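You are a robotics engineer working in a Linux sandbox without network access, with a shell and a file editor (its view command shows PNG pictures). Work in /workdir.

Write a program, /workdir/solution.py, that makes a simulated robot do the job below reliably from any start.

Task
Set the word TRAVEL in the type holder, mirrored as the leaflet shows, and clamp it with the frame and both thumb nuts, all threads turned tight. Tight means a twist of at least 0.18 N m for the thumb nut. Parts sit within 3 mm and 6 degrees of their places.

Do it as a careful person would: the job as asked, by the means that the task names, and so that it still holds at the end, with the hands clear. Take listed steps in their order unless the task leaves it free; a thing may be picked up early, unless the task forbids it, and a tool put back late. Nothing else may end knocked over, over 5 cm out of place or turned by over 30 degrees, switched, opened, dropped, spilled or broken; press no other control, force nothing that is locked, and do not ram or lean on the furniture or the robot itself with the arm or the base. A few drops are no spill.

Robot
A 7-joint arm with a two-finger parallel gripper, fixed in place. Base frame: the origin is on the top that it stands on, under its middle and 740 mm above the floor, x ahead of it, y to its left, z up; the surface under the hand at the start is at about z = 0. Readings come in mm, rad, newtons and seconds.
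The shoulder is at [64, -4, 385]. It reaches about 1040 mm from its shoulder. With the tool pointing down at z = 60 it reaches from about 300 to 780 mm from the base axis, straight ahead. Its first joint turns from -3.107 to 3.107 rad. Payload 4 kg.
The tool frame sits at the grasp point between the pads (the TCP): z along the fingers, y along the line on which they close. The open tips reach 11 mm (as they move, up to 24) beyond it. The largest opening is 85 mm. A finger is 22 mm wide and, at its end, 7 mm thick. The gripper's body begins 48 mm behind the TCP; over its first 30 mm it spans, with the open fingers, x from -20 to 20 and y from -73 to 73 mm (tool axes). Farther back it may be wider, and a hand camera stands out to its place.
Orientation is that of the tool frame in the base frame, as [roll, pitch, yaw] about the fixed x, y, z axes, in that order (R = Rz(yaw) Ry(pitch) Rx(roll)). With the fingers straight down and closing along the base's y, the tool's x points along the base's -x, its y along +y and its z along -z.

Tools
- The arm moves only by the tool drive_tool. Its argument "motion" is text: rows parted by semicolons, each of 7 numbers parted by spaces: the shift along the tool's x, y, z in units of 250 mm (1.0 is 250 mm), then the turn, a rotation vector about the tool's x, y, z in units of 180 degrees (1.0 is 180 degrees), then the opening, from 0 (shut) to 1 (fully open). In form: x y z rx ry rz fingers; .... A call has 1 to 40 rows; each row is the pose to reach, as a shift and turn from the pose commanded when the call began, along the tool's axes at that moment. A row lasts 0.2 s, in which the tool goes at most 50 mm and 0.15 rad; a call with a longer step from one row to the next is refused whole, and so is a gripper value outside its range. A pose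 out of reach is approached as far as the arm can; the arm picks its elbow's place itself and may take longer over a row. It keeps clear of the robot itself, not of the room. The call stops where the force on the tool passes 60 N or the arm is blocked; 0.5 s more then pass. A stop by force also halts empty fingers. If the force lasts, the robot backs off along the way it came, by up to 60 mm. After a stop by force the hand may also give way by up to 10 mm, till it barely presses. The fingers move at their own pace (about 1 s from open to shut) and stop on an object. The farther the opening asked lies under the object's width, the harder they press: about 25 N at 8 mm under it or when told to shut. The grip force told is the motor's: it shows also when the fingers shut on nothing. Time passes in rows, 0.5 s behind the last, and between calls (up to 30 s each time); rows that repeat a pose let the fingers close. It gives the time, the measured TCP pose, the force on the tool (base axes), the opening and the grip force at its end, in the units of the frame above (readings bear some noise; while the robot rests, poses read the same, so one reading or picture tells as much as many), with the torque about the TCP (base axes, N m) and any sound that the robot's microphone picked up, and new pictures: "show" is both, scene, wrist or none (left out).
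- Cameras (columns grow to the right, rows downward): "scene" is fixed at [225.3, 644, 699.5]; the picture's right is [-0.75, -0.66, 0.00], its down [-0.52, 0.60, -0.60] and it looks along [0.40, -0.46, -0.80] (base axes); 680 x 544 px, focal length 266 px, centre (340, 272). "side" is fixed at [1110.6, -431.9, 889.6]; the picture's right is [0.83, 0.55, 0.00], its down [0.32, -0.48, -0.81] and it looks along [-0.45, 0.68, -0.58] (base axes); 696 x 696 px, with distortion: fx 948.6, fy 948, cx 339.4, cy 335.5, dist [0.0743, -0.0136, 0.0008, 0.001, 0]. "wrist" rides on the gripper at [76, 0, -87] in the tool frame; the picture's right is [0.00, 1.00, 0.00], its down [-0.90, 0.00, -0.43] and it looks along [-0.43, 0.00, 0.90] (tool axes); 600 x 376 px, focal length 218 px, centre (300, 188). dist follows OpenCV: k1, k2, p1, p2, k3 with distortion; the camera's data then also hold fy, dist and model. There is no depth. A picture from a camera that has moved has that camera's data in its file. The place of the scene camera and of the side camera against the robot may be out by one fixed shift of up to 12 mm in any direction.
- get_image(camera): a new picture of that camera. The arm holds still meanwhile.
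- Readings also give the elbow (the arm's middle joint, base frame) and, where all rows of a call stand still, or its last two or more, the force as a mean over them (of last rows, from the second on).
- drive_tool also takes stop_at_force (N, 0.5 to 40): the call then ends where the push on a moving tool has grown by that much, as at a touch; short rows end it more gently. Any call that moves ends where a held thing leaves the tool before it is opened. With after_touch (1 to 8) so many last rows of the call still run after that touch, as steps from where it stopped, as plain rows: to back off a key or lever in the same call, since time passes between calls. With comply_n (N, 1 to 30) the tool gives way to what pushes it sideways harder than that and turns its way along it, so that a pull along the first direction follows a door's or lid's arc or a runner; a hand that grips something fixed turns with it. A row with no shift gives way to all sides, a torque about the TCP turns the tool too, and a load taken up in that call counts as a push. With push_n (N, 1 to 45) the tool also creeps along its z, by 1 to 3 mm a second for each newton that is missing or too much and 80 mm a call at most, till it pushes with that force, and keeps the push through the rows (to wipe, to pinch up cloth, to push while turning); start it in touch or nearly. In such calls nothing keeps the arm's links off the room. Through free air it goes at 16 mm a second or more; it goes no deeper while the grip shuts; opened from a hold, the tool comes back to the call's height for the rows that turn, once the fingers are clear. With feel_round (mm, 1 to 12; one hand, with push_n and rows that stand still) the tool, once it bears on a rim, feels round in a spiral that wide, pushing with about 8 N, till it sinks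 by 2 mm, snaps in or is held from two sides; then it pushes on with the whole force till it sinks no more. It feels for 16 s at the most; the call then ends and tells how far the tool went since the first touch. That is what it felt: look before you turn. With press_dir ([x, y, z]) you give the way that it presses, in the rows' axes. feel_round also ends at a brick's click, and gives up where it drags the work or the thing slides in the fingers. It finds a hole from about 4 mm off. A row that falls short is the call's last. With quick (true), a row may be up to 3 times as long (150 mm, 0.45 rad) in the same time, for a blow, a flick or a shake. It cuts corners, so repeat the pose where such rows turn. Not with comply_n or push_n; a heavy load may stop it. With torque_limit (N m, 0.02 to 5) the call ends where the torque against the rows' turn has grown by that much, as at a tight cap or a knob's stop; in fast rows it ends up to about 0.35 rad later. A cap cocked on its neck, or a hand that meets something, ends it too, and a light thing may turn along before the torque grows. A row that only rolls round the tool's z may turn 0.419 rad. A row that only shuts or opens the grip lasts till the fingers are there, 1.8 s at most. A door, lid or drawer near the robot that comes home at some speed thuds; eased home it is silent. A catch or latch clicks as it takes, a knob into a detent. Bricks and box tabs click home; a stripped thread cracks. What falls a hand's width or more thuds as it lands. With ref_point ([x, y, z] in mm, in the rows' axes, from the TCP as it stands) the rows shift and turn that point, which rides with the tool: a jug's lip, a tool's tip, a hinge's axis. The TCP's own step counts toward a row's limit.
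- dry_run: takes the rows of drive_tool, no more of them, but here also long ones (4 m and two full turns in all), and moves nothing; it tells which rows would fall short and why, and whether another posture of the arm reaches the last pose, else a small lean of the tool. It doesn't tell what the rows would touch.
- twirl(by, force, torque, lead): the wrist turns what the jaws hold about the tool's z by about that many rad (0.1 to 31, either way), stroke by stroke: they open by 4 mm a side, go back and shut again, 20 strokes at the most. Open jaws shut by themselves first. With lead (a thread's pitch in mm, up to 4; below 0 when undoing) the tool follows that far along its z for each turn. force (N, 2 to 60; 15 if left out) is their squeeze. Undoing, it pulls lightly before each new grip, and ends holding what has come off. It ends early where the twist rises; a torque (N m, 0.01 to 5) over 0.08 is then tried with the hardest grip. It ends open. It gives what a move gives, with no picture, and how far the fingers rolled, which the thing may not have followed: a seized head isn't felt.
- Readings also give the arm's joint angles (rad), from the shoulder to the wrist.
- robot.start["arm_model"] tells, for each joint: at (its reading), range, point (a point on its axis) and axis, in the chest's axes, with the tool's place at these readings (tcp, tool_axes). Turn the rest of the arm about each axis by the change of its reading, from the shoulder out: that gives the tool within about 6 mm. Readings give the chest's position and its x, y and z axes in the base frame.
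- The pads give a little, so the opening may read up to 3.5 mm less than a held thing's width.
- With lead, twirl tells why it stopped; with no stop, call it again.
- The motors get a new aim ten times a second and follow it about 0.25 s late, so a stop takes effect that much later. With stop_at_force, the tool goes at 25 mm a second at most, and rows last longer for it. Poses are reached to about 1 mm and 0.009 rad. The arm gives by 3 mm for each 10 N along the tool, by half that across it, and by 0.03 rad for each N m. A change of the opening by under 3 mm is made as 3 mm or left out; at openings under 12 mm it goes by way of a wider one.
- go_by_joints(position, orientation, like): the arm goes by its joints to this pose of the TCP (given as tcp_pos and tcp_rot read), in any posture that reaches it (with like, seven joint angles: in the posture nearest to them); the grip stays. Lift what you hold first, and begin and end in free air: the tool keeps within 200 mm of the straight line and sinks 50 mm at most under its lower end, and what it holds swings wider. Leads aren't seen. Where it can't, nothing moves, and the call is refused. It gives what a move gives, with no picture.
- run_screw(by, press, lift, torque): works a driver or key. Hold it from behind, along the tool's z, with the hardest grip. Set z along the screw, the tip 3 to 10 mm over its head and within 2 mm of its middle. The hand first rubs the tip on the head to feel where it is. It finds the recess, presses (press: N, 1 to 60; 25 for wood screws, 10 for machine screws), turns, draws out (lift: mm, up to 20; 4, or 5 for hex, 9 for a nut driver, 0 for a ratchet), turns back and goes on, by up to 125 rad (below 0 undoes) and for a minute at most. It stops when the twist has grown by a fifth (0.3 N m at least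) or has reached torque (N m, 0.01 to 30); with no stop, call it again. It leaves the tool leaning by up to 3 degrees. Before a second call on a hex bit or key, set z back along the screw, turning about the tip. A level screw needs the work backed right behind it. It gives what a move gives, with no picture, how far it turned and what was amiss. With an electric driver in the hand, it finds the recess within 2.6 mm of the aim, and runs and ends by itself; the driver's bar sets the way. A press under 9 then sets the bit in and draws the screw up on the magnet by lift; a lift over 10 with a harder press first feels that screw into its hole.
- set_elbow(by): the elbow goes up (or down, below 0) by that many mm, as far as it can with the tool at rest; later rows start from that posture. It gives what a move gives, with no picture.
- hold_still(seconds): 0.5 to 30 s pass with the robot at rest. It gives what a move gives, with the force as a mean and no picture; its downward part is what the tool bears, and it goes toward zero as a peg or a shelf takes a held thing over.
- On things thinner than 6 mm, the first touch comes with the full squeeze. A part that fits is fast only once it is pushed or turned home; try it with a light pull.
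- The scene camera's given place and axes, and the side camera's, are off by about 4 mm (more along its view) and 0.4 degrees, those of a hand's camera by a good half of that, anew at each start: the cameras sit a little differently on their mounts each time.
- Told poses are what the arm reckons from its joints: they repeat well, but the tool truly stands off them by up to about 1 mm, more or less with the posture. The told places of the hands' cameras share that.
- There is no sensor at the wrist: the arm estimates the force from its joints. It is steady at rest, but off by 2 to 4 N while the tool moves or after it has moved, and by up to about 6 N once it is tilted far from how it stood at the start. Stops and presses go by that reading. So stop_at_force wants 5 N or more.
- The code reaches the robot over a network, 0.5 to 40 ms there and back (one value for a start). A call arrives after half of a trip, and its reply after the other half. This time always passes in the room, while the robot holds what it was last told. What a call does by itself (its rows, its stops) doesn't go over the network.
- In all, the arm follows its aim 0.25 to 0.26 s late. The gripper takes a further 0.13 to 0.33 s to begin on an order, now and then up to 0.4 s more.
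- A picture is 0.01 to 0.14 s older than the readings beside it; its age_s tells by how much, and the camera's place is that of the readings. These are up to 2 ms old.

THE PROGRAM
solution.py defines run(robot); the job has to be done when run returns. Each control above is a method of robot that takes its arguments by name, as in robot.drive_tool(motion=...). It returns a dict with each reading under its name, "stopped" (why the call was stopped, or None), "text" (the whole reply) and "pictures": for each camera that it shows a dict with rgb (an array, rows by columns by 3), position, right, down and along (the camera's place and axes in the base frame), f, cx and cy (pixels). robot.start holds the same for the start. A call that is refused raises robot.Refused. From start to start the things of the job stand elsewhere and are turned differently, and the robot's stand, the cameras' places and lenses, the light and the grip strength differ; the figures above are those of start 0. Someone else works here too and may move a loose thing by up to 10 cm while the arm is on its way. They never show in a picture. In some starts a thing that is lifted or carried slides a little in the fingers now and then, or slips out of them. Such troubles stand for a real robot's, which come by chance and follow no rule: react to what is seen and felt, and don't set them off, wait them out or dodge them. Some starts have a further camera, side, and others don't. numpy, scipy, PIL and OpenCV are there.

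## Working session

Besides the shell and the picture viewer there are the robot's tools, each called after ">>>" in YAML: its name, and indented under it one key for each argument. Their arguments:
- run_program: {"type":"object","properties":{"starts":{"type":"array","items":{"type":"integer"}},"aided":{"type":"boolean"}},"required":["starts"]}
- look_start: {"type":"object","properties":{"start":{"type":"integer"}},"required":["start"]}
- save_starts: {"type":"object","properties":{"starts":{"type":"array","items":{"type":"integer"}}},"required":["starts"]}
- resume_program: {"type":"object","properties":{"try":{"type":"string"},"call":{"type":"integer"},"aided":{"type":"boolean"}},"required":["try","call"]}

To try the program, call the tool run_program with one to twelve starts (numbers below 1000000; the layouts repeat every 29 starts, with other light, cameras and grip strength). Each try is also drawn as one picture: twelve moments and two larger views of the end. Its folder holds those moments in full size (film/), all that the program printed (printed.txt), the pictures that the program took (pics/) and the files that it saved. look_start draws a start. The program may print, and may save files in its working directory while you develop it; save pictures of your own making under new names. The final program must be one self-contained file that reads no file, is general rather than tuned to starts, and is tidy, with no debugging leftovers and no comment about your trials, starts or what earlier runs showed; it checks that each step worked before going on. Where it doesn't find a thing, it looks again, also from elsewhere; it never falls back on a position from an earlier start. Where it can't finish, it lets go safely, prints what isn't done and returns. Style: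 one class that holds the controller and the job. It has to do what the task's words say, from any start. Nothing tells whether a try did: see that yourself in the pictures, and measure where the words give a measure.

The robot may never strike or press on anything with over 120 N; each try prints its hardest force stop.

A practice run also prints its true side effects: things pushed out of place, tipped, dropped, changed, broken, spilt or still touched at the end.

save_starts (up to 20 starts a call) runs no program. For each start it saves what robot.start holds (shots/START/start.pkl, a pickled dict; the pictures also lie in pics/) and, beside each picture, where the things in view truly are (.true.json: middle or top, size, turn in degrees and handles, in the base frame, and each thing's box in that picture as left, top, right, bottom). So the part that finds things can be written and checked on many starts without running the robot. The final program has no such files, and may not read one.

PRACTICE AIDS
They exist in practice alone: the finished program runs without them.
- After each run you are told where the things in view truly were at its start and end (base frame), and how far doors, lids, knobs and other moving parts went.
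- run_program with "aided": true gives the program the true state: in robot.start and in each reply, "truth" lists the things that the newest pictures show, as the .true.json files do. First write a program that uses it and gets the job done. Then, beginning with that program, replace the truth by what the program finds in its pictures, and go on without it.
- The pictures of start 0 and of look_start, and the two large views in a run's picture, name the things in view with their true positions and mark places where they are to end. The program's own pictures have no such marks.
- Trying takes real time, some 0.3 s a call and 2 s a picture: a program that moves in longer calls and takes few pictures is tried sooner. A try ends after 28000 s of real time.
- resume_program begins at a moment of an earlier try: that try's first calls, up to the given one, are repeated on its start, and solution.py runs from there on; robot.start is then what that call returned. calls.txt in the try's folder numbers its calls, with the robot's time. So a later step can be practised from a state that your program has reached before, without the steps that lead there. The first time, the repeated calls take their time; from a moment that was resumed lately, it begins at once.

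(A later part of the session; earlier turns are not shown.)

>>> run_program:
  starts: [213,214,215,216,218,219,220,221,222,223,224,225]
  aided: false

```text
start 213: the program ran to its end; ended at 1614 s after 558 calls; force stops 0; side effects: none; picture: runs/036_start213/film.png
truly, at the start (base frame, mm): letter t sort middle [630.0, 173.0, 12.0], turned 127.0 degrees; letter r sort middle [358.0, 365.0, 12.0], turned -69.0 degrees; letter a sort middle [513.0, 183.0, 18.0], turned 67.0 degrees; letter v sort middle [571.0, 269.0, 12.0], turned 39.0 degrees; letter e sort middle [474.0, 262.0, 12.0], turned 99.0 degrees; letter l sort middle [475.0, 29.0, 12.0], turned -59.0 degrees; clamp frame middle [587.0, 512.0, 13.0], turned -74.0 degrees; thumb nut middle [386.0, 548.0, 7.0], turned -59.0 degrees; thumb nut middle [473.0, 589.0, 7.0], turned 29.0 degrees; leaflet middle [203.0, 387.0, 133.0], turned 96.0 degrees; letter f sort middle [445.0, 192.0, 18.0], turned 86.0 degrees; type board middle [471.0, 166.0, 5.0], turned 86.0 degrees; letter k sort middle [556.0, 185.0, 18.0], turned 86.0 degrees
truly, at the end (base frame, mm): letter t sort middle [455.0, 441.0, 42.0], turned 90.0 degrees; letter r sort middle [455.0, 425.0, 42.0], turned 90.0 degrees; letter a sort middle [455.0, 409.0, 42.0], turned 90.0 degrees; letter v sort middle [455.0, 393.0, 42.0], turned 90.0 degrees; letter e sort middle [455.0, 377.0, 42.0], turned 90.0 degrees; letter l sort middle [455.0, 361.0, 42.0], turned 90.0 degrees; clamp frame middle [455.0, 401.0, 37.0], turned -90.0 degrees; thumb nut middle [455.0, 305.0, 36.0], turned 42.0 degrees; thumb nut middle [455.0, 495.0, 36.0], turned 149.0 degrees; letter k sort middle [556.0, 185.0, 18.0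], turned 86.0 degrees; letter f sort middle [445.0, 192.0, 18.0], turned 86.0 degrees; type board middle [471.0, 166.0, 5.0], turned 86.0 degrees; leaflet middle [203.0, 387.0, 133.0], turned 96.0 degrees
Trouble with the step 'set the T': the T has left the fingers.
Trouble with the step 'set the V': the V has left the fingers.
Trouble with the step 'set the V': the V has left the fingers.
The word is set and clamped.
cpu 79 t 1614 calls 558 pics 139 arm 135

start 214: the program ran to its end; ended at 1492 s after 437 calls; force stops 0; side effects: none; picture: runs/036_start214/film.png
truly, at the start (base frame, mm): letter t sort middle [464.0, 148.0, 12.0], turned 30.0 degrees; letter r sort middle [636.0, 194.0, 12.0], turned -149.0 degrees; letter a sort middle [409.0, 187.0, 12.0], turned 160.0 degrees; letter v sort middle [386.0, 386.0, 12.0], turned 143.0 degrees; letter e sort middle [366.0, 449.0, 12.0], turned -149.0 degrees; letter l sort middle [607.0, 452.0, 12.0], turned -98.0 degrees; clamp frame middle [598.0, 682.0, 13.0], turned -100.0 degrees; thumb nut middle [420.0, 710.0, 7.0], turned -11.0 degrees; thumb nut middle [381.0, 653.0, 7.0], turned 86.0 degrees; knobbed cover middle [335.0, 85.0, 9.0], turned -90.0 degrees; type board middle [480.0, 285.0, 5.0], turned 90.0 degrees; letter k sort middle [564.0, 309.0, 18.0], turned 90.0 degrees; long divider middle [275.0, -5.0, 19.0], turned 0.0 degrees; letter f sort middle [452.0, 309.0, 18.0], turned 90.0 degrees; cross divider middle [275.0, -45.0, 19.0], turned 0.0 degrees; cross divider middle [275.0, -85.0, 19.0], turned 0.0 degrees
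truly, at the end (base frame, mm): letter t sort middle [455.0, 541.0, 42.0], turned 90.0 degrees; letter r sort middle [455.0, 525.0, 42.0], turned 90.0 degrees; letter a sort middle [455.0, 509.0, 42.0], turned 90.0 degrees; letter v sort middle [455.0, 493.0, 42.0], turned 90.0 degrees; letter e sort middle [455.0, 477.0, 42.0], turned 90.0 degrees; letter l sort middle [455.0, 460.0, 42.0], turned 90.0 degrees; clamp frame middle [456.0, 500.0, 37.0], turned -90.0 degrees; thumb nut middle [455.0, 405.0, 36.0], turned 94.0 degrees; thumb nut middle [455.0, 595.0, 36.0], turned -178.0 degrees; letter f sort middle [452.0, 309.0, 18.0], turned 90.0 degrees; leaflet middle [199.0, 418.0, 133.0], turned 98.0 degrees; type board middle [480.0, 285.0, 5.0], turned 90.0 degrees; letter k sort middle [564.0, 309.0, 18.0], turned 90.0 degrees; knobbed cover middle [335.0, 85.0, 9.0], turned -90.0 degrees; stud box middle [255.0, 85.0, 10.0], turned -90.0 degrees
The word is set and clamped.
cpu 38 t 1492 calls 437 pics 95 arm 137

start 215: the program ran to its end; ended at 1256 s after 418 calls; force stops 0; side effects: none; picture: runs/036_start215/film.png
truly, at the start (base frame, mm): letter t sort middle [620.0, -266.0, 12.0], turned 8.0 degrees; letter r sort middle [508.0, 2.0, 12.0], turned 163.0 degrees; letter a sort middle [495.0, -391.0, 12.0], turned -171.0 degrees; letter v sort middle [442.0, -296.0, 12.0], turned 46.0 degrees; letter e sort middle [682.0, -136.0, 12.0], turned -97.0 degrees; letter l sort middle [453.0, -229.0, 12.0], turned -56.0 degrees; clamp frame middle [783.0, 15.0, 13.0], turned 68.0 degrees; thumb nut middle [673.0, -78.0, 7.0], turned 121.0 degrees; thumb nut middle [858.0, 163.0, 7.0], turned 9.0 degrees; leaflet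 middle [387.0, 99.0, 133.0], turned 37.0 degrees
truly, at the end (base frame, mm): letter t sort middle [669.0, 25.0, 42.0], turned 45.0 degrees; letter r sort middle [657.0, 14.0, 42.0], turned 45.0 degrees; letter a sort middle [646.0, 3.0, 42.0], turned 45.0 degrees; letter v sort middle [635.0, -9.0, 42.0], turned 45.0 degrees; letter e sort middle [624.0, -20.0, 42.0], turned 45.0 degrees; letter l sort middle [611.0, -32.0, 42.0], turned 45.0 degrees; clamp frame middle [641.0, -3.0, 37.0], turned -135.0 degrees; thumb nut middle [707.0, 64.0, 36.0], turned -99.0 degrees; thumb nut middle [573.0, -71.0, 36.0], turned -161.0 degrees; leaflet middle [387.0, 99.0, 133.0], turned 37.0 degrees; letter f sort middle [503.0, -136.0, 18.0], turned 45.0 degrees; type board middle [506.0, -173.0, 5.0], turned 45.0 degrees; letter k sort middle [582.0, -216.0, 18.0], turned 45.0 degrees
Trouble with the step 'set the T': the fingers didn't get hold of the T.
The word is set and clamped.
cpu 38 t 1256 calls 418 pics 105 arm 127

start 216: the program ran to its end; ended at 1534 s after 628 calls; force stops 0; side effects: none; picture: runs/036_start216/film.png
truly, at the start (base frame, mm): letter t sort middle [490.0, 281.0, 18.0], turned 37.0 degrees; letter r sort middle [537.0, 110.0, 12.0], turned 120.0 degrees; letter a sort middle [559.0, 159.0, 12.0], turned -29.0 degrees; letter v sort middle [600.0, 428.0, 12.0], turned 40.0 degrees; letter e sort middle [375.0, 388.0, 12.0], turned -47.0 degrees; letter l sort middle [399.0, 254.0, 18.0], turned -118.0 degrees; clamp frame middle [535.0, 475.0, 13.0], turned 87.0 degrees; thumb nut middle [583.0, 693.0, 7.0], turned -78.0 degrees; thumb nut middle [376.0, 708.0, 7.0], turned 145.0 degrees; letter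 f sort middle [452.0, 309.0, 18.0], turned 90.0 degrees; leaflet middle [185.0, 424.0, 133.0], turned 80.0 degrees; type board middle [480.0, 285.0, 5.0], turned 90.0 degrees; letter k sort middle [564.0, 309.0, 18.0], turned 90.0 degrees; knobbed cover middle [335.0, 85.0, 9.0], turned -90.0 degrees; stud box middle [255.0, 85.0, 10.0], turned -90.0 degrees; cufflink pad middle [175.0, 85.0, 13.0], turned -90.0 degrees
truly, at the end (base frame, mm): letter t sort middle [455.0, 541.0, 42.0], turned 90.0 degrees; letter r sort middle [455.0, 525.0, 42.0], turned 90.0 degrees; letter a sort middle [455.0, 509.0, 42.0], turned 90.0 degrees; letter v sort middle [455.0, 493.0, 42.0], turned 90.0 degrees; letter e sort middle [455.0, 477.0, 42.0], turned 90.0 degrees; letter l sort middle [455.0, 461.0, 42.0], turned 90.0 degrees; clamp frame middle [455.0, 501.0, 37.0], turned 90.0 degrees; thumb nut middle [455.0, 405.0, 36.0], turned -19.0 degrees; thumb nut middle [455.0, 595.0, 36.0], turned -98.0 degrees; leaflet middle [185.0, 424.0, 133.0], turned 80.0 degrees; letter f sort middle [453.0, 309.0, 18.0], turned 90.0 degrees; type board middle [481.0, 285.0, 5.0], turned 90.0 degrees; letter k sort middle [565.0, 309.0, 18.0], turned 90.0 degrees; knobbed cover middle [335.0, 85.0, 9.0], turned -90.0 degrees; stud box middle [255.0, 85.0, 10.0], turned -90.0 degrees; cufflink pad middle [175.0, 85.0, 13.0], turned -90.0 degrees
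Trouble with the step 'set the E': the E has left the fingers.
Trouble with the step 'set the E': the E has left the fingers.
Trouble with the step 'set the E': the sort has left the fingers.
Trouble with the step 'set the E': the fingers didn't get hold of the sort.
Trouble with the step 'set the E': the fingers didn't get hold of the sort.
Trouble with the step 'start the first nut': the nut sits badly in the fingers.
The word is set and clamped.
cpu 97 t 1534 calls 628 pics 157 arm 146

start 218: the program ran to its end; ended at 1046 s after 357 calls; force stops 0; side effects: none; picture: runs/036_start218/film.png
truly, at the start (base frame, mm): letter t sort middle [459.0, -49.0, 12.0], turned 26.0 degrees; letter r sort middle [350.0, -254.0, 18.0], turned 171.0 degrees; letter a sort middle [643.0, -254.0, 12.0], turned 84.0 degrees; letter v sort middle [256.0, -215.0, 12.0], turned -43.0 degrees; letter e sort middle [415.0, -123.0, 12.0], turned -140.0 degrees; letter l sort middle [359.0, -211.0, 18.0], turned 41.0 degrees; clamp frame middle [653.0, -128.0, 13.0], turned 48.0 degrees; thumb nut middle [611.0, 77.0, 7.0], turned -107.0 degrees; thumb nut middle [780.0, -35.0, 7.0], turned -109.0 degrees; type board middle [419.0, -275.0, 5.0], turned 56.0 degrees; letter f sort middle [409.0, -240.0, 18.0], turned 56.0 degrees; knobbed cover middle [191.0, -283.0, 9.0], turned -135.0 degrees; letter k sort middle [502.0, -303.0, 18.0], turned 56.0 degrees; long divider middle [85.0, -304.0, 19.0], turned -45.0 degrees; cross divider middle [57.0, -332.0, 19.0], turned -45.0 degrees; stud box middle [134.0, -226.0, 10.0], turned -135.0 degrees
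truly, at the end (base frame, mm): letter t sort middle [598.0, -45.0, 42.0], turned 45.0 degrees; letter r sort middle [587.0, -57.0, 42.0], turned 45.0 degrees; letter a sort middle [575.0, -68.0, 42.0], turned 45.0 degrees; letter v sort middle [564.0, -79.0, 42.0], turned 45.0 degrees; letter e sort middle [553.0, -91.0, 42.0], turned 45.0 degrees; letter l sort middle [541.0, -102.0, 42.0], turned 45.0 degrees; clamp frame middle [570.0, -74.0, 37.0], turned 45.0 degrees; thumb nut middle [502.0, -141.0, 36.0], turned -30.0 degrees; thumb nut middle [636.0, -7.0, 36.0], turned 15.0 degrees; leaflet middle [377.0, 89.0, 133.0], turned 39.0 degrees; letter f sort middle [409.0, -240.0, 18.0], turned 56.0 degrees; letter k sort middle [502.0, -303.0, 18.0], turned 56.0 degrees; type board middle [419.0, -275.0, 5.0], turned 56.0 degrees
Trouble with the step 'start the first nut': the nut has left the fingers.
The word is set and clamped.
cpu 28 t 1046 calls 357 pics 86 arm 125

start 219: the program ran to its end; ended at 1089 s after 333 calls; force stops 0; side effects: none; picture: runs/036_start219/film.png
truly, at the start (base frame, mm): letter t sort middle [300.0, -326.0, 12.0], turned -122.0 degrees; letter r sort middle [615.0, -307.0, 12.0], turned -97.0 degrees; letter a sort middle [438.0, -93.0, 12.0], turned 77.0 degrees; letter v sort middle [363.0, -430.0, 12.0], turned 18.0 degrees; letter e sort middle [383.0, -281.0, 18.0], turned -37.0 degrees; letter l sort middle [321.0, -377.0, 12.0], turned 79.0 degrees; clamp frame middle [578.0, -223.0, 13.0], turned -113.0 degrees; thumb nut middle [678.0, -6.0, 7.0], turned 63.0 degrees; thumb nut middle [500.0, -12.0, 7.0], turned 75.0 degrees; letter k sort middle [476.0, -322.0, 18.0], turned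 45.0 degrees; letter f sort middle [397.0, -243.0, 18.0], turned 45.0 degrees; type board middle [400.0, -279.0, 5.0], turned 45.0 degrees; leaflet middle [340.0, 57.0, 133.0], turned 46.0 degrees
truly, at the end (base frame, mm): letter t sort middle [563.0, -81.0, 42.0], turned 45.0 degrees; letter r sort middle [551.0, -92.0, 42.0], turned 45.0 degrees; letter a sort middle [540.0, -104.0, 42.0], turned 45.0 degrees; letter v sort middle [529.0, -115.0, 42.0], turned 45.0 degrees; letter e sort middle [518.0, -126.0, 42.0], turned 45.0 degrees; letter l sort middle [506.0, -138.0, 42.0], turned 45.0 degrees; clamp frame middle [535.0, -110.0, 37.0], turned 45.0 degrees; thumb nut middle [467.0, -177.0, 36.0], turned 161.0 degrees; thumb nut middle [601.0, -42.0, 36.0], turned 131.0 degrees; leaflet middle [340.0, 57.0, 133.0], turned 46.0 degrees; letter f sort middle [397.0, -243.0, 18.0], turned 45.0 degrees; type board middle [400.0, -279.0, 5.0], turned 45.0 degrees; letter k sort middle [476.0, -322.0, 18.0], turned 45.0 degrees
The word is set and clamped.
cpu 26 t 1089 calls 333 pics 79 arm 147

start 220: the program ran to its end; ended at 1603 s after 815 calls; force stops 1, the hardest at 60 N; side effects: none; picture: runs/036_start220/film.png
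truly, at the start (base frame, mm): letter t sort middle [664.0, -237.0, 12.0], turned 7.0 degrees; letter r sort middle [368.0, -177.0, 8.0], turned -163.0 degrees; letter a sort middle [503.0, 39.0, 12.0], turned -19.0 degrees; letter v sort middle [592.0, -162.0, 12.0], turned -129.0 degrees; letter e sort middle [501.0, -52.0, 12.0], turned -112.0 degrees; letter l sort middle [543.0, -337.0, 8.0], turned 125.0 degrees; clamp frame middle [751.0, -78.0, 13.0], turned 44.0 degrees; thumb nut middle [854.0, 169.0, 7.0], turned -25.0 degrees; thumb nut middle [850.0, 67.0, 7.0], turned 159.0 degrees; letter k sort middle [554.0, -237.0, 18.0], turned 40.0 degrees; letter f sort middle [482.0, -151.0, 18.0], turned 40.0 degrees; type board middle [482.0, -187.0, 5.0], turned 40.0 degrees; knobbed cover middle [262.0, -212.0, 9.0], turned -135.0 degrees; leaflet middle [394.0, 128.0, 133.0], turned 49.0 degrees; stud box middle [205.0, -156.0, 10.0], turned -135.0 degrees
truly, at the end (base frame, mm): letter t sort middle [669.0, 25.0, 42.0], turned 45.0 degrees; letter r sort middle [658.0, 14.0, 42.0], turned 45.0 degrees; letter a sort middle [646.0, 3.0, 42.0], turned 45.0 degrees; letter v sort middle [635.0, -8.0, 42.0], turned 45.0 degrees; letter e sort middle [621.0, -22.0, 44.0], turned 135.0 degrees; letter l sort middle [446.0, -307.0, 12.0], turned -12.0 degrees; clamp frame middle [751.0, -78.0, 13.0], turned 44.0 degrees; thumb nut middle [854.0, 169.0, 7.0], turned -25.0 degrees; thumb nut middle [850.0, 67.0, 7.0], turned 159.0 degrees; letter k sort middle [554.0, -236.0, 18.0], turned 40.0 degrees; letter f sort middle [482.0, -150.0, 18.0], turned 40.0 degrees; type board middle [482.0, -187.0, 5.0], turned 40.0 degrees; leaflet middle [394.0,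 128.0, 133.0], turned 49.0 degrees
Trouble with the step 'set the R': the R has left the fingers.
Trouble with the step 'set the E': the E has left the fingers.
Trouble with the step 'set the E': the fingers didn't get hold of the sort.
Trouble with the step 'set the E': the fingers didn't get hold of the sort.
Trouble with the step 'set the E': the sort has left the fingers.
Trouble with the step 'set the E': the sort has left the fingers.
Trouble with the step 'set the E': the fingers didn't get hold of the sort.
Trouble with the step 'set the E': a move ended early (stopped in row 3: the force on the tool passed its limit at 60 N (the readings are from after the stop); the commanded pose is now the measured one).
Trouble with the step 'set the E': the fingers didn't get hold of the sort.
Not done: set the E, set the L, lay the frame on, start the first nut, tighten the first nut, start the second nut, tighten the second nut.
cpu 307 t 1603 calls 814 pics 277 arm 141

start 221: the program ran to its end; ended at 1057 s after 393 calls; force stops 0; side effects: none; picture: runs/036_start221/film.png
truly, at the start (base frame, mm): letter t sort middle [270.0, -173.0, 12.0], turned -162.0 degrees; letter r sort middle [230.0, -219.0, 12.0], turned -150.0 degrees; letter a sort middle [314.0, -288.0, 12.0], turned 118.0 degrees; letter v sort middle [404.0, -354.0, 12.0], turned 137.0 degrees; letter e sort middle [426.0, -71.0, 12.0], turned -105.0 degrees; letter l sort middle [372.0, -319.0, 12.0], turned -28.0 degrees; clamp frame middle [626.0, -176.0, 13.0], turned -124.0 degrees; thumb nut middle [810.0, -53.0, 7.0], turned -81.0 degrees; thumb nut middle [780.0, 23.0, 7.0], turned 105.0 degrees; letter k sort middle [511.0, -286.0, 18.0], turned 45.0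 degrees; type board middle [435.0, -244.0, 5.0], turned 45.0 degrees; letter f sort middle [432.0, -207.0, 18.0], turned 45.0 degrees; knobbed cover middle [191.0, -283.0, 9.0], turned -135.0 degrees; stud box middle [134.0, -226.0, 10.0], turned -135.0 degrees
truly, at the end (base frame, mm): letter t sort middle [598.0, -45.0, 42.0], turned 45.0 degrees; letter r sort middle [587.0, -57.0, 42.0], turned 45.0 degrees; letter a sort middle [576.0, -68.0, 42.0], turned 45.0 degrees; letter v sort middle [564.0, -79.0, 42.0], turned 45.0 degrees; letter e sort middle [553.0, -91.0, 42.0], turned 45.0 degrees; letter l sort middle [541.0, -102.0, 42.0], turned 45.0 degrees; clamp frame middle [570.0, -73.0, 37.0], turned 45.0 degrees; thumb nut middle [502.0, -141.0, 36.0], turned 17.0 degrees; thumb nut middle [636.0, -7.0, 36.0], turned -142.0 degrees; leaflet middle [404.0, 91.0, 133.0], turned 45.0 degrees; letter f sort middle [432.0, -207.0, 18.0], turned 45.0 degrees; type board middle [435.0, -244.0, 5.0], turned 45.0 degrees; letter k sort middle [511.0, -286.0, 18.0], turned 45.0 degrees
The word is set and clamped.
cpu 31 t 1056 calls 393 pics 92 arm 128

start 222: the program ran to its end; ended at 1281 s after 412 calls; force stops 0; side effects: none; picture: runs/036_start222/film.png
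truly, at the start (base frame, mm): letter t sort middle [364.0, -304.0, 12.0], turned -128.0 degrees; letter r sort middle [494.0, -71.0, 12.0], turned 88.0 degrees; letter a sort middle [254.0, -152.0, 12.0], turned 175.0 degrees; letter v sort middle [644.0, -226.0, 12.0], turned 47.0 degrees; letter e sort middle [407.0, -360.0, 12.0], turned -100.0 degrees; letter l sort middle [594.0, -171.0, 12.0], turned -96.0 degrees; clamp frame middle [701.0, -84.0, 13.0], turned 22.0 degrees; thumb nut middle [748.0, 181.0, 7.0], turned 68.0 degrees; thumb nut middle [586.0, 65.0, 7.0], turned -155.0 degrees; leaflet middle [386.0, 74.0, 133.0], turned 44.0 degrees
truly, at the end (base frame, mm): letter t sort middle [633.0, -10.0, 42.0], turned 45.0 degrees; letter r sort middle [622.0, -21.0, 42.0], turned 45.0 degrees; letter a sort middle [611.0, -33.0, 42.0], turned 45.0 degrees; letter v sort middle [599.0, -44.0, 42.0], turned 45.0 degrees; letter e sort middle [588.0, -55.0, 42.0], turned 45.0 degrees; letter l sort middle [577.0, -66.0, 42.0], turned 45.0 degrees; clamp frame middle [605.0, -39.0, 37.0], turned 45.0 degrees; thumb nut middle [537.0, -106.0, 36.0], turned 158.0 degrees; thumb nut middle [672.0, 28.0, 36.0], turned -31.0 degrees; leaflet middle [386.0, 74.0, 133.0], turned 44.0 degrees; letter f sort middle [467.0, -172.0, 18.0], turned 45.0 degrees; type board middle [470.0, -209.0, 5.0], turned 45.0 degrees; letter k sort middle [547.0, -251.0, 18.0], turned 45.0 degrees
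Trouble with the step 'set the T': the T has left the fingers.
The word is set and clamped.
cpu 39 t 1281 calls 412 pics 100 arm 118

start 223: the program ran to its end; ended at 1060 s after 374 calls; force stops 0; side effects: none; picture: runs/036_start223/film.png
truly, at the start (base frame, mm): letter t sort middle [358.0, 399.0, 12.0], turned 132.0 degrees; letter r sort middle [632.0, 378.0, 12.0], turned -5.0 degrees; letter a sort middle [510.0, 392.0, 12.0], turned 9.0 degrees; letter v sort middle [577.0, 165.0, 12.0], turned 131.0 degrees; letter e sort middle [464.0, 197.0, 12.0], turned -155.0 degrees; letter l sort middle [534.0, 163.0, 12.0], turned 58.0 degrees; clamp frame middle [580.0, 510.0, 13.0], turned 92.0 degrees; thumb nut middle [427.0, 687.0, 7.0], turned -56.0 degrees; thumb nut middle [497.0, 653.0, 7.0], turned -56.0 degrees; knobbed cover middle [335.0, 85.0, 9.0], turned -90.0 degrees; letter k sort middle [564.0, 309.0, 18.0], turned 90.0 degrees; type board middle [480.0, 285.0, 5.0], turned 90.0 degrees; letter f sort middle [452.0, 309.0, 18.0], turned 90.0 degrees; long divider middle [275.0, -5.0, 19.0], turned 0.0 degrees; cross divider middle [275.0, -45.0, 19.0], turned 0.0 degrees; stud box middle [255.0, 85.0, 10.0], turned -90.0 degrees
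truly, at the end (base frame, mm): letter t sort middle [455.0, 541.0, 42.0], turned 90.0 degrees; letter r sort middle [455.0, 525.0, 42.0], turned 90.0 degrees; letter a sort middle [455.0, 509.0, 42.0], turned 90.0 degrees; letter v sort middle [455.0, 493.0, 42.0], turned 90.0 degrees; letter e sort middle [455.0, 477.0, 42.0], turned 90.0 degrees; letter l sort middle [455.0, 461.0, 42.0], turned 90.0 degrees; clamp frame middle [455.0, 500.0, 37.0], turned -90.0 degrees; thumb nut middle [455.0, 405.0, 36.0], turned 29.0 degrees; thumb nut middle [455.0, 595.0, 36.0], turned 30.0 degrees; leaflet middle [201.0, 454.0, 133.0], turned 89.0 degrees; letter f sort middle [452.0, 309.0, 18.0], turned 90.0 degrees; type board middle [480.0, 285.0, 5.0], turned 90.0 degrees; letter k sort middle [564.0, 309.0, 18.0], turned 90.0 degrees
The word is set and clamped.
cpu 30 t 1060 calls 374 pics 86 arm 142

start 224: the program ran to its end; ended at 1191 s after 382 calls; force stops 0; side effects: none; picture: runs/036_start224/film.png
truly, at the start (base frame, mm): letter t sort middle [563.0, -223.0, 12.0], turned -106.0 degrees; letter r sort middle [638.0, -211.0, 12.0], turned 163.0 degrees; letter a sort middle [450.0, -377.0, 18.0], turned -177.0 degrees; letter v sort middle [479.0, -73.0, 12.0], turned -135.0 degrees; letter e sort middle [359.0, -107.0, 12.0], turned -61.0 degrees; letter l sort middle [431.0, -206.0, 18.0], turned -154.0 degrees; clamp frame middle [712.0, -78.0, 13.0], turned -98.0 degrees; thumb nut middle [657.0, 175.0, 7.0], turned 148.0 degrees; thumb nut middle [556.0, 25.0, 7.0], turned -89.0 degrees; leaflet middle [367.0, 108.0, 133.0], turned 45.0 degrees; letter f sort middle [439.0, -248.0, 18.0], turned 32.0 degrees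; type board middle [433.0, -284.0, 5.0], turned 32.0 degrees; letter k sort middle [498.0, -343.0, 18.0], turned 32.0 degrees
truly, at the end (base frame, mm): letter t sort middle [598.0, -45.0, 42.0], turned 45.0 degrees; letter r sort middle [587.0, -57.0, 42.0], turned 45.0 degrees; letter a sort middle [576.0, -68.0, 42.0], turned 45.0 degrees; letter v sort middle [564.0, -79.0, 42.0], turned 45.0 degrees; letter e sort middle [553.0, -91.0, 42.0], turned 45.0 degrees; letter l sort middle [541.0, -102.0, 42.0], turned 45.0 degrees; clamp frame middle [570.0, -74.0, 37.0], turned -135.0 degrees; thumb nut middle [502.0, -141.0, 36.0], turned -118.0 degrees; thumb nut middle [636.0, -7.0, 36.0], turned 30.0 degrees; leaflet middle [367.0, 108.0, 133.0], turned 45.0 degrees; letter f sort middle [439.0, -248.0, 18.0], turned 32.0 degrees; type board middle [433.0, -284.0, 5.0], turned 32.0 degrees; letter k sort middle [498.0, -343.0, 18.0], turned 32.0 degrees; knobbed cover middle [191.0, -283.0, 9.0], turned -135.0 degrees; stud box middle [134.0, -226.0, 10.0], turned -135.0 degrees; cufflink pad middle [78.0, -170.0, 13.0], turned -135.0 degrees
Trouble with the step 'start the second nut': the nut sits badly in the fingers.
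Trouble with the step 'start the second nut': the nut has left the fingers.
The word is set and clamped.
cpu 30 t 1191 calls 382 pics 88 arm 140

start 225: the program ran to its end; ended at 1162 s after 399 calls; force stops 0; side effects: none; picture: runs/036_start225/film.png
truly, at the start (base frame, mm): letter t sort middle [349.0, -224.0, 12.0], turned -156.0 degrees; letter r sort middle [365.0, -146.0, 12.0], turned -39.0 degrees; letter a sort middle [646.0, -111.0, 12.0], turned 55.0 degrees; letter v sort middle [392.0, -281.0, 12.0], turned 172.0 degrees; letter e sort middle [454.0, -105.0, 18.0], turned 78.0 degrees; letter l sort middle [517.0, -16.0, 12.0], turned -25.0 degrees; clamp frame middle [684.0, 143.0, 13.0], turned 43.0 degrees; thumb nut middle [751.0, -60.0, 7.0], turned -179.0 degrees; thumb nut middle [823.0, 3.0, 7.0], turned 57.0 degrees; leaflet middle [406.0, 128.0, 133.0], turned 34.0 degrees; letter f sort middle [510.0, -121.0, 18.0], turned 48.0 degrees; type board middle [515.0, -158.0, 5.0], turned 48.0 degrees
truly, at the end (base frame, mm): letter t sort middle [669.0, 25.0, 42.0], turned 45.0 degrees; letter r sort middle [658.0, 14.0, 42.0], turned 45.0 degrees; letter a sort middle [646.0, 3.0, 42.0], turned 45.0 degrees; letter v sort middle [635.0, -8.0, 42.0], turned 45.0 degrees; letter e sort middle [624.0, -20.0, 42.0], turned 45.0 degrees; letter l sort middle [611.0, -32.0, 42.0], turned 45.0 degrees; clamp frame middle [641.0, -3.0, 37.0], turned 45.0 degrees; thumb nut middle [707.0, 64.0, 36.0], turned -71.0 degrees; thumb nut middle [573.0, -71.0, 36.0], turned 124.0 degrees; letter f sort middle [510.0, -121.0, 18.0], turned 48.0 degrees; leaflet middle [406.0, 128.0, 133.0], turned 34.0 degrees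; type board middle [515.0, -158.0, 5.0], turned 48.0 degrees; letter k sort middle [593.0, -197.0, 18.0], turned 48.0 degrees; knobbed cover middle [262.0, -212.0, 9.0], turned -135.0 degrees; stud box middle [205.0, -156.0, 10.0], turned -135.0 degrees
Trouble with the step 'start the second nut': the nut has left the fingers.
The word is set and clamped.
cpu 30 t 1162 calls 399 pics 94 arm 145
```

```bash
cd /workdir; python dev/mine.py 036 | cut -c1-600; grep -n "^set_sort\|^!!" runs/036_start220/log.txt | cut -c1-120 | head -30
```

```text
036_start213 set_sort@18: STOP | set_sort@101: 1 shifts | set_sort@168: STOP | set_sort@187: STOP | set_sort@204: 2 shifts | lay_frame@376: 1 surveys, 1 shifts | tighten_nut@469: 5 spells
036_start214 set_sort@186: 2 descents | lay_frame@218: 1 shifts | start_nut@263: 1 shifts | tighten_nut@315: 6 spells | start_nut@350: 1 shifts | tighten_nut@404: 5 spells
036_start215 set_sort@85: 1 surveys | start_nut@336: 1 shifts
036_start216 set_sort@160: STOP | set_sort@177: STOP | set_sort@194: 1 shifts, STOP | set_sort@229: 1 shifts | set_sort@268: 1 shifts | set_sort@301: 2 shifts | start_nut@435: 2 tries, 1 shifts | start_nut@547: 1 shifts
036_start218 start_nut@224: STOP
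036_start219 
036_start220 set_sort@116: 1 shifts, REFUSED, STOP | set_sort@167: 2 shifts | set_sort@299: STOP | set_sort@318: 1 shifts | set_sort@346: 1 shifts | set_sort@374: 1 shifts, STOP | set_sort@419: 1 shifts, STOP | set_sort@451: 1 surveys, 3 shifts | set_sort@593: 1 shifts, STOP | set_sort@620: 3 surveys, 1 shifts
036_start221 set_sort@165: 1 shifts | start_nut@311: 1 shifts
036_start222 set_sort@20: STOP | set_sort@132: 1 shifts | set_sort@177: 1 surveys
036_start223 start_nut@223: 1 shifts | start_nut@296: 1 shifts
036_start224 start_nut@305: STOP
036_start225 start_nut@232: 3 tries | start_nut@295: 1 shifts, STOP | start_nut@318: 1 shifts
6:set_sort [] t=39 call=18 pic=8
52:set_sort [] t=194 call=116 pic=48
79:!! set_sort: the R has left the fingers
83:set_sort [] t=310 call=167 pic=60
132:set_sort [] t=497 call=253 pic=81
151:set_sort [] t=545 call=276 pic=86
170:set_sort [] t=590 call=299 pic=91
180:!! set_sort: the E has left the fingers
184:set_sort [] t=634 call=318 pic=95
199:!! set_sort: the fingers didn't get hold of the sort
203:set_sort [] t=695 call=346 pic=105
218:!! set_sort: the fingers didn't get hold of the sort
222:set_sort [] t=752 call=374 pic=115
244:!! set_sort: the sort has left the fingers
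248:set_sort [] t=833 call=419 pic=131
265:!! set_sort: the sort has left the fingers
269:set_sort [] t=893 call=451 pic=141
327:!! set_sort: the fingers didn't get hold of the sort
331:set_sort [] t=1194 call=593 pic=186
347:!! set_sort: a move ended early (stopped in row 3: the force on the tool passed its limit at 60 N (the readings are 
351:set_sort [] t=1254 call=620 pic=196
414:!! set_sort: the fingers didn't get hold of the sort
```

View /workdir/runs/036_start220/film.png

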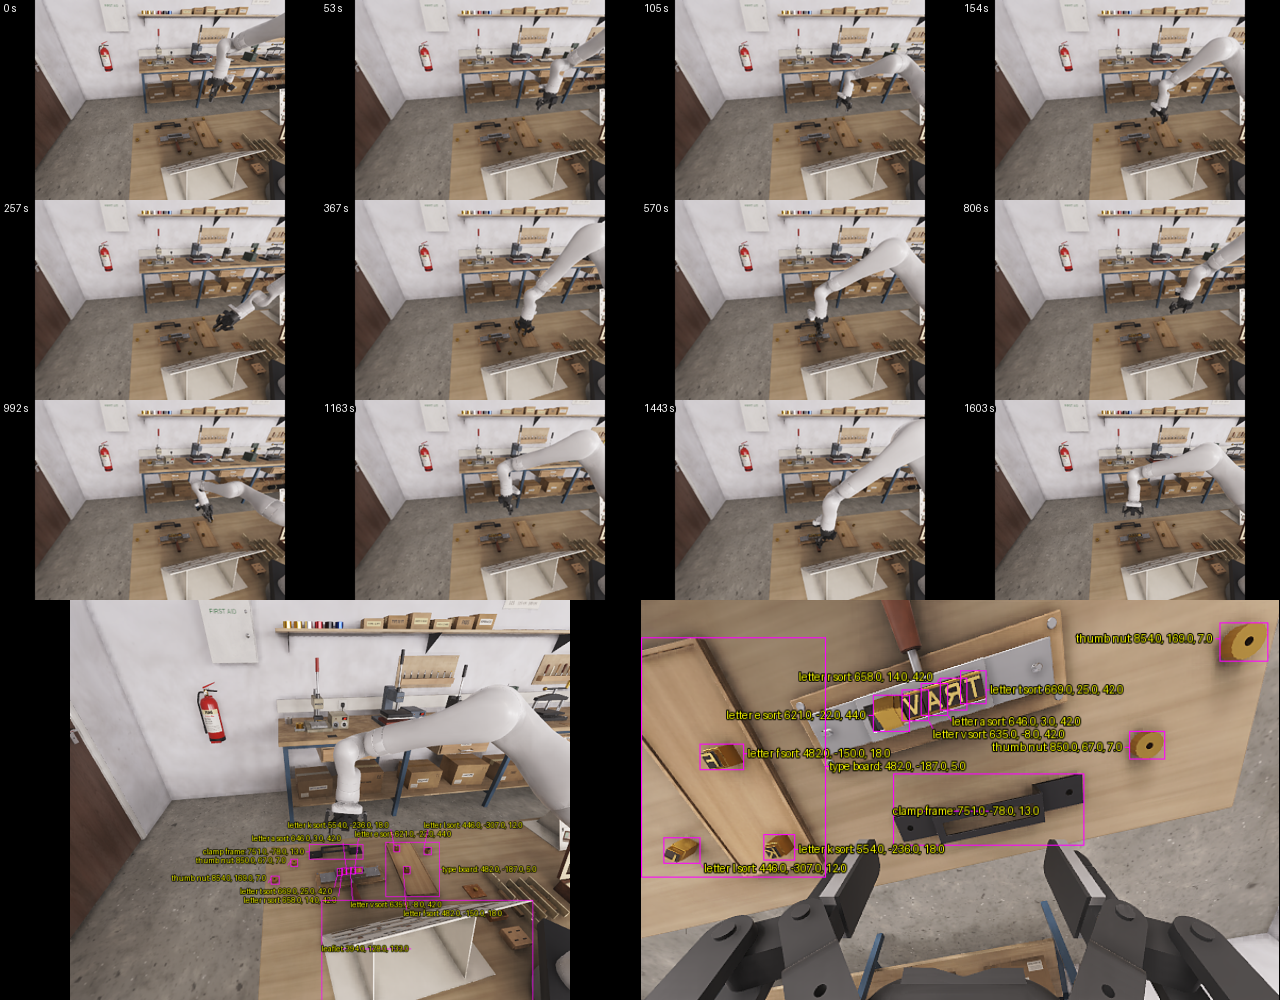

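```bash
cd /workdir && sed -n '170,268p;327,350p;395,420p' runs/036_start220/log.txt | grep -v "^ *fetch\|!! fetch\|!! set_sort\|!! shift_part\|^check_holder\|^recover\|^ *find\|^    -> <" | cut -c1-200
```

```text
set_sort [] t=590 call=299 pic=91
      examine [[500.0, -53.9, 13.6]] t=590 call=299 pic=91
      -> [<E [-132.8, 62.9, 0.0] -156.8>] 
    pick [<E [-132.8, 62.9, 0.0] -156.8>, [503.3, -48.7, 33.8, 248.2, 0.0], 20, 32] t=594 call=303 pic=93
      feel [[0, 0, -31.91]] t=611 call=307 pic=93
      -> 0.10 tcp(H) [-127.6, 65.1, 33.9] F(H) [-0.0, -0.1, 1.0] w 32.0 
      STOP the held thing left the tool; the commanded pose is now the measured one 0.0
-> None row [<T [41.0, 0.9, 30.0] -0.2>, <R [25.2, 0.6, 30.0] 0.6>, <A [9.3, 0.9, 30.0] -0.2>, <V [-6.8, 1.0, 30.0] -0.3>] frame None nuts [] tight set()
set_sort [] t=634 call=318 pic=95
      examine [[610.8, -27.3, 56.5]] t=634 call=318 pic=95
        recognise_fallen [[<view>, <view>], [616.8, -27.3, 56.5]] t=636 call=322 pic=97
        -> [sort, <(4, 4)>] 
      -> [<sort [-43.5, 1.9, 40.9] -5.0 fallen>] 
    shift_part [<sort [-43.5, 1.9, 40.9] -5.0 fallen>, <(4, 4)>] t=650 call=330 pic=101
      pick [<sort [-43.5, 1.9, 40.9] -5.0 fallen>, [613.1, -28.1, 68.2, 45.7, 0.0], 20, 32.00] t=670 call=334 pic=103
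        feel [[0, 0, -32.00]] t=678 call=336 pic=103
        -> -0.11 tcp(H) [-35.7, 2.4, 68.1] F(H) [-0.6, 1.7, 1.5] w 32.4 
      !! pick: the fingers didn't get hold of the sort
-> None row [<T [40.5, -1.0, 30.0] 0.1>, <R [24.5, -1.2, 30.0] 0.1>, <A [8.6, -0.9, 30.0] -0.1>, <V [-7.5, -0.9, 30.0] -0.1>] frame None nuts [] tight set()
set_sort [] t=695 call=346 pic=105
      examine [[617.1, -24.1, 40.9]] t=695 call=346 pic=105
        recognise_fallen [[<view>, <view>], [617.1, -27.1, 56.5]] t=697 call=350 pic=107
        -> [sort, <(4, 4)>] 
      -> [<sort [-42.3, 0.7, 41.8] -5.0 fallen>] 
    shift_part [<sort [-42.3, 0.7, 41.8] -5.0 fallen>, <(4, 4)>] t=711 call=358 pic=111
      pick [<sort [-42.3, 0.7, 41.8] -5.0 fallen>, [615.0, -28.4, 68.1, 43.1, 0.0], 20, 32.00] t=727 call=362 pic=113
        feel [[0, 0, -32.00]] t=735 call=364 pic=113
        -> 0.06 tcp(H) [-34.3, 0.7, 68.2] F(H) [0.4, -0.4, 1.3] w 32.0 
      !! pick: the fingers didn't get hold of the sort
-> None row [<T [40.8, 0.9, 30.0] 0.0>, <R [24.9, 0.6, 30.0] 0.4>, <A [9.1, 0.8, 30.0] 0.1>, <V [-7.0, 1.0, 30.0] -0.1>] frame None nuts [] tight set()
set_sort [] t=752 call=374 pic=115
      examine [[619.2, -24.5, 41.8]] t=752 call=374 pic=115
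        recognise_fallen [[<view>, <view>], [619.2, -27.5, 56.5]] t=754 call=378 pic=117
      -> [<spot [-30.8, -1.9, 42.0] -45.0>] 
      examine [[543.5, -340.9, 7.0]] t=767 call=386 pic=121
        recognise_fallen [[<view>, <view>], [543.5, -337.9, 14.5]] t=776 call=390 pic=123
        -> [sort, <(4, 4)>] 
      -> [<sort [-302.4, -156.7, 7.2] -105.0 fallen>] 
    shift_part [<sort [-302.4, -156.7, 7.2] -105.0 fallen>, <(4, 4)>] t=790 call=398 pic=127
      pick [<sort [-302.4, -156.7, 7.2] -105.0 fallen>, [541.4, -335.4, 29.5, -53.7, 0.0], 20, 32.00] t=806 call=403 pic=129
        feel [[0, 0, -32.13]] t=812 call=406 pic=129
        -> 0.34 tcp(H) [-303.6, -164.3, 29.8] F(H) [0.1, 0.2, 0.1] w 31.7 
      set_down [[489.9, -346.0, 30.3, -83.7, 0.0]] t=818 call=409 pic=129
        feel [[0, 0, -38.03]] t=821 call=411 pic=129
      STOP stopped in row 18: the held thing left the tool; the commanded pose is now the measured one 0.0
        !! feel: the sort has left the fingers
      !! set_down: the sort has left the fingers
-> None row [<T [41.1, 0.9, 30.0] -0.0>, <R [25.2, 0.6, 30.0] 0.3>, <A [9.3, 0.9, 30.0] 0.2>, <V [-6.8, 1.0, 30.0] -0.3>] frame None nuts [] tight set()
set_sort [] t=833 call=419 pic=131
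      examine [[490.4, -351.6, 14.5]] t=833 call=419 pic=131
        recognise_fallen [[<view>, <view>], [493.4, -345.6, 14.5]] t=838 call=424 pic=133
        -> [sort, <(4, 4)>] 
      -> [<sort [-338.7, -130.2, 6.9] -145.0 fallen>] 
    shift_part [<sort [-338.7, -130.2, 6.9] -145.0 fallen>, <(4, 4)>] t=852 call=432 pic=137
      pick [<sort [-338.7, -130.2, 6.9] -145.0 fallen>, [495.3, -360.5, 27.3, -83.0, -35.0], 20, 32.00] t=865 call=436 pic=139
        feel [[0, 0, -31.95]] t=874 call=440 pic=139
        -> 0.03 tcp(H) [-353.9, -149.6, 27.3] F(H) [0.0, 1.8, 0.4] w 32.4 
      set_down [[439.2, -337.7, 24.7, -83.0, 55.0]] t=880 call=443 pic=139
      STOP the held thing left the tool; the commanded pose is now the measured one 0.0
      !! set_down: the sort has left the fingers
-> None row [<T [40.8, 0.7, 30.0] -0.1>, <R [24.9, 0.4, 30.0] 0.5>, <A [9.0, 0.5, 30.0] 0.0>, <V [-7.1, 0.8, 30.0] -0.3>] frame None nuts [] tight set()
-> None row [<T [40.3, -1.1, 30.0] 0.1>, <R [24.3, -1.3, 30.0] 0.2>, <A [8.4, -1.0, 30.0] 0.0>, <V [-7.8, -0.9, 30.0] -0.0>] frame None nuts [] tight set()
set_sort [] t=1194 call=593 pic=186
      examine [[620.7, -22.1, 41.1]] t=1194 call=593 pic=186
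        recognise_fallen [[<view>, <view>], [620.7, -25.1, 56.5]] t=1197 call=597 pic=188
        -> [sort, <(4, 4)>] 
      -> [<sort [-38.4, -2.0, 43.5] 15.0 fallen>] 
    shift_part [<sort [-38.4, -2.0, 43.5] 15.0 fallen>, <(4, 4)>] t=1211 call=605 pic=192
      pick [<sort [-38.4, -2.0, 43.5] 15.0 fallen>, [618.9, -26.7, 67.8, 51.8, 0.0], 20, 32.00] t=1231 call=609 pic=194
        feel [[0, 0, -32.00]] t=1239 call=611 pic=194
        -> 0.82 tcp(H) [-30.8, -1.4, 68.6] F(H) [0.4, 0.8, 2.4] w 32.4 
      STOP stopped in row 3: the force on the tool passed its limit at 60 N (the readings are from after the stop); the commanded pose is now the measured one 0.0
      !! pick: a move ended early (stopped in row 3: the force on the tool passed its limit at 60 N (the readings are from after the stop); the commanded pose is now the measured one)
-> None row [<T [40.3, -0.7, 30.0] 0.1>, <R [24.3, -1.0, 30.0] 0.2>, <A [8.3, -0.7, 30.0] 0.1>, <V [-7.6, -0.6, 30.0] 0.2>] frame None nuts [] tight set()
      examine [[450.2, -305.0, 14.5]] t=1518 call=771 pic=261
      -> [<L [-350.2, -77.4, 0.0] -57.1>] 
      examine [[258.5, -218.1, 14.5]] t=1522 call=775 pic=263
        recognise_fallen [[<view>, <view>], [261.5, -212.1, 14.5]] t=1527 call=780 pic=265
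      -> [<spot [-414.2, 120.5, 0.0] -45.0>] 
      examine [[231.6, -146.2, 14.5]] t=1527 call=780 pic=265
      -> [] 
      examine [[620.9, -23.5, 56.5]] t=1534 call=784 pic=267
        recognise_fallen [[<view>, <view>], [620.9, -23.5, 56.5]] t=1540 call=789 pic=269
        -> [sort, <(4, 4)>] 
      -> [<sort [-37.1, 1.2, 40.4] -5.0 fallen>] 
    shift_part [<sort [-37.1, 1.2, 40.4] -5.0 fallen>, <(4, 4)>] t=1556 call=797 pic=273
      pick [<sort [-37.1, 1.2, 40.4] -5.0 fallen>, [618.3, -24.2, 67.7, 43.9, 0.0], 20, 32.00] t=1575 call=801 pic=275
        feel [[0, 0, -32.00]] t=1584 call=803 pic=275
        -> 0.28 tcp(H) [-28.8, 1.1, 68.0] F(H) [0.4, -1.1, 2.5] w 32.0 
      !! pick: the fingers didn't get hold of the sort
-> None row [<T [40.6, -1.1, 30.0] -0.0>, <R [24.7, -1.3, 30.0] 0.2>, <A [8.7, -1.0, 30.0] 0.1>, <V [-7.2, -0.9, 30.0] 0.0>] frame None nuts [] tight set()
```

```bash
cd /workdir && grep -n "^def carrying_grips" -B3 -A62 dev/p6_arm.py | cut -d- -f2- | cut -c1-130; grep -n "^def fit_fallen" -B32 -A45 dev/p4_parts.py | cut -d- -f2- | cut -c1-130
```

```text
    return [0] + [angle for angle, up in ups.items() if up > max(*ups.values(), part.pose[2, 2] + 1) - 0.5]


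183:def carrying_grips(part, floor):
    """Ways to pick the part up in order to set it down elsewhere, a fallen part with a quarter turn.

    Each is a cost, the stance, the part's width and the turn about the closing line; the cheapest come first.
    Among them are grips that stay above the floor height around the part. In a tight corner a sort may be taken askew.
    """
    grips = []
    body = apply(part.pose, shape_of(part.kind).cloud)
    skews = [0, -15, 15, -30, 30] if shape_of(part.kind) is SORT else [0]
    for (axis, width, side), flip, skew in product(grip_faces(part), (-90, 90), skews):
        if abs(part.pose[2, :3] @ axis) > (0.135 if part.kind == "nut" else 0.4):
            continue
        yaw, side = heading(part.pose[:3, :3] @ axis) + flip + skew, apply(part.pose, side)
        off_centre = np.linalg.norm((side.mean(0) - body.mean(0))[:2])
        closing = tool_pose([0, 0, 0, yaw, 0])[:3, 1]
        for angle, lean in product([0] if skew else quarter_turns(part, closing), range(-45, 56, 5)):
            if not -45 <= lean + angle <= 55 or (part.kind == "frame" and not -25 <= lean <= 40):
                continue
            axes = tool_pose([0, 0, 0, yaw, lean])[:3, :3]
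            offsets = grid(range(-8, 9), [0], range(-4, 13))
            tips = side.mean(0) + offsets @ axes.T
            corners = tips[:, None] + np.array([[-11], [11]]) * axes[:, 0]
            room = np.min([(corners @ up).min(1) - (body @ up).min()
                           for up in (np.eye(3)[2], turn(*(closing * angle))[2, :3])], 0)
            local = (side - tips[:, None]) @ axes
            cover = np.clip(np.minimum(11 - abs(local[..., 0]), -local[..., 2]) / 3, 0, 1).mean(1)
            costs = 2 / np.minimum(cover + 1e-3, 0.7) + 0.5 * np.maximum(6 - room, 0) + 0.1 * abs(offsets[:, 0])
            costs += 0.03 * (abs(lean) + abs(lean + angle)) + 0.1 * off_centre - 0.02 * room + 0.25 * abs(skew)
            costs += 0 if angle or upright(part) or body[:, 2].min() > BAR_TOP else 30
            choices = room > 1.5, room > 13, (room > 1.5) & (corners[..., 2].min(1) > floor + 1.2)
            for best in {np.where(choice, costs, np.inf).argmin() for choice in choices}:
                if room[best] > 1.5 and cover[best] > 0.08:
                    stance = np.r_[tips[best] - finger_tip(width) * axes[:, 2], yaw, lean]
                    grips.append((costs[best], stance, width, angle))
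    return sorted(grips, key=lambda grip: grip[0])


def span_of(part, stance):
    """How wide the part is along the line on which the hand closes."""
    return np.ptp(apply(part.pose, shape_of(part.kind).cloud) @ tool_pose(stance)[:3, 1])


def setting_grips(part):
    """Ways to take an upright part from straight above, fit for putting it in its place: cost, stance and width."""
    if part.kind == "frame":
        ways = [(cost, x, 19, yaw, 36) for cost, x in ((0, 0), (2, -15), (2, 15)) for yaw in (0, 180)]
    elif part.kind == "nut":
        ways = [(cost, 0, z, yaw, 26) for cost, z in ((0, 3.5), (4, 7)) for yaw in range(0, 360, 15)]
    else:
        ways = [(cost, -5.5, z, yaw, 20) for cost, z in ((0, 9.5), (2, 11.3), (6, 13.2)) for yaw in (0, 180)]
    return [(cost, stance_of(part.pose @ level(x, 0, z + finger_tip(width), yaw) @ turn(x=180)), width)
            for cost, x, z, yaw, width in ways]
    """Two pictures, from 0 to 1: of brass (yellower than the table, or a pale glint) and of other dark things."""
    red, yellow, bright = against_wood(view, wood)
    glint = np.minimum((bright - 0.25) / 0.1, (-red - 0.06) / 0.03) * (yellow > -0.15)
    brass = np.clip(np.maximum((yellow - 0.14) / 0.14, glint), 0, 1)
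    return np.dstack([brass, np.clip((-bright - 0.5) / 0.25, 0, 1) * (1 - brass)]).astype(np.float32)


def outline_fit(views, pose, shape, spot):
    """How well the shape's brass and dark parts cover those in the pictures around the spot (1 at best)."""
    cost, area = 0.0, 0
    points = grid(spread(-26, 26, 0.8), spread(-26, 26, 0.8), [0]) + spot
    around = np.array([np.min(shape.boxes, (0, 1)) - 5, np.max(shape.boxes, (0, 1)) + 5])
    for view in views:
        brass, dark = sample(view.stuff, project(view, points)).T
        eye = apply(inverse(pose), view.camera[:3, 3])
        far = eye + 2 * (apply(inverse(pose), points) - eye)
        depth = np.array([ray_entry(eye, far, corners) for corners in shape.boxes])
        on, near = np.isfinite(depth.min(0)), np.isfinite(ray_entry(eye, far, around))
        face = on & np.array(shape.dark)[depth.argmin(0)]
        cost += np.select([face, on, near], [1 - dark - 0.7 * brass, 1 - brass + dark, brass + 0.4 * dark]).sum()
        area += on.sum()
    return 1 - cost / max(area, 1)


def fit_nut(views, spot, levels):
    """The flat nut near the spot that fits best, either side up: as shape, pose and score."""
    fits = [(shape, *fit_edges(views, shift(*spot[:2], z) @ rest, shape, (10, 6, 3, 2, 2), (0, 1, 2)))
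            for z in levels for shape, rest in FLAT_NUTS]
    shape, pose, _, share = max(fits, key=lambda fit: fit[3])
    return shape, pose, share + outline_fit(views, pose, shape, apply(pose, [0, 0, 8])).clip(0.5)


176:def fit_fallen(views, spot, z):
    """A sort on its side or face, or a nut on its rim or flat, near the spot: as kind, pose and score."""
    rests = [(SORT, shift(-10.5, 0, 8) @ turn(y=90), 3), (SORT, shift(0, 10.5, 10) @ turn(x=90), 4),
             (SORT, shift(z=SORT_HEIGHT) @ turn(x=180), 5), (NUT_ON_RIM, shift(0, 8, 13) @ turn(x=90), 4)]
    fits = []
    for (shape, rest, axis), yaw in [*product(rests, range(0, 360, 20)), *[((*flat, 5), 0) for flat in FLAT_NUTS]]:
        pose, _, share = fit_edges(views, level(*spot, z, yaw) @ rest, shape, (6, 4, 3, 2), (0, 1, 2, axis))
        if (pose @ inverse(rest))[2, 3] > -3:
            score = outline_fit(views, pose, shape, [*spot, z + 10]) + 0.2 * share
            fits.append(("sort" if shape is SORT else "nut", pose, score))
    return max(fits, key=lambda fit: fit[2], default=(None, None, 0.0))


def plain_wood(view, wood):
    """1 where the picture shows nothing but the table."""
    red, yellow, bright = np.moveaxis(cv2.GaussianBlur(view.colour, (0, 0), 1.0) - wood, -1, 0)
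    slope = np.hypot(*np.gradient(bright))
    return ((abs(red) < 0.11) & (yellow > -0.08) & (yellow < 0.14) & (slope < 0.025)).astype(np.float32)


def map_table(views, images, points, leaflet):
    """The images' mean value at each of the points, over the views that show it; NaN where none does."""
    total, count = np.zeros(len(points)), np.zeros(len(points))
    for view, image in zip(views, images):
        eye = view.camera[:3, 3]
        seen = in_sight(view, points) & (np.linalg.norm(points[:, :2] - eye[:2], axis=1) < 1.3 * eye[2])
        seen[seen] = ~behind_leaflet(leaflet, eye, points[seen])
        total += seen * sample(image, project(view, points))
        count += seen
    return total / np.where(count > 0, count, np.nan)


WARMTH = np.array([1.0, 2.0, 1.0])


def frame_scores(view, poses, z):
    """How much each pose looks like the frame: dark grey rails and feet, with lighter and warmer wood around."""
    feet = [grid(xs, [-11, 11], [z + 5]) for xs in ([-104, -80], [80, 104])]
    rails = [grid([-35, 0, 35], [y], [z + 26]) for y in (-13.5, 13.5)]
    sides = [grid([-100, 100], [y], [z + 5]) for y in (-28, 28)]
    ends = [grid([x], [-8, 8], [z + 5]) for x in (-120, 120)]
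    dark, light = ([probe(view, poses, points) @ WARMTH for points in group] for group in (feet + rails, sides + ends))
    return np.nan_to_num(np.sort(light, 0)[:2].mean(0) - np.max(dark, 0)) * np.isfinite(light).all(0)


def frame_shows(views, pose):
```

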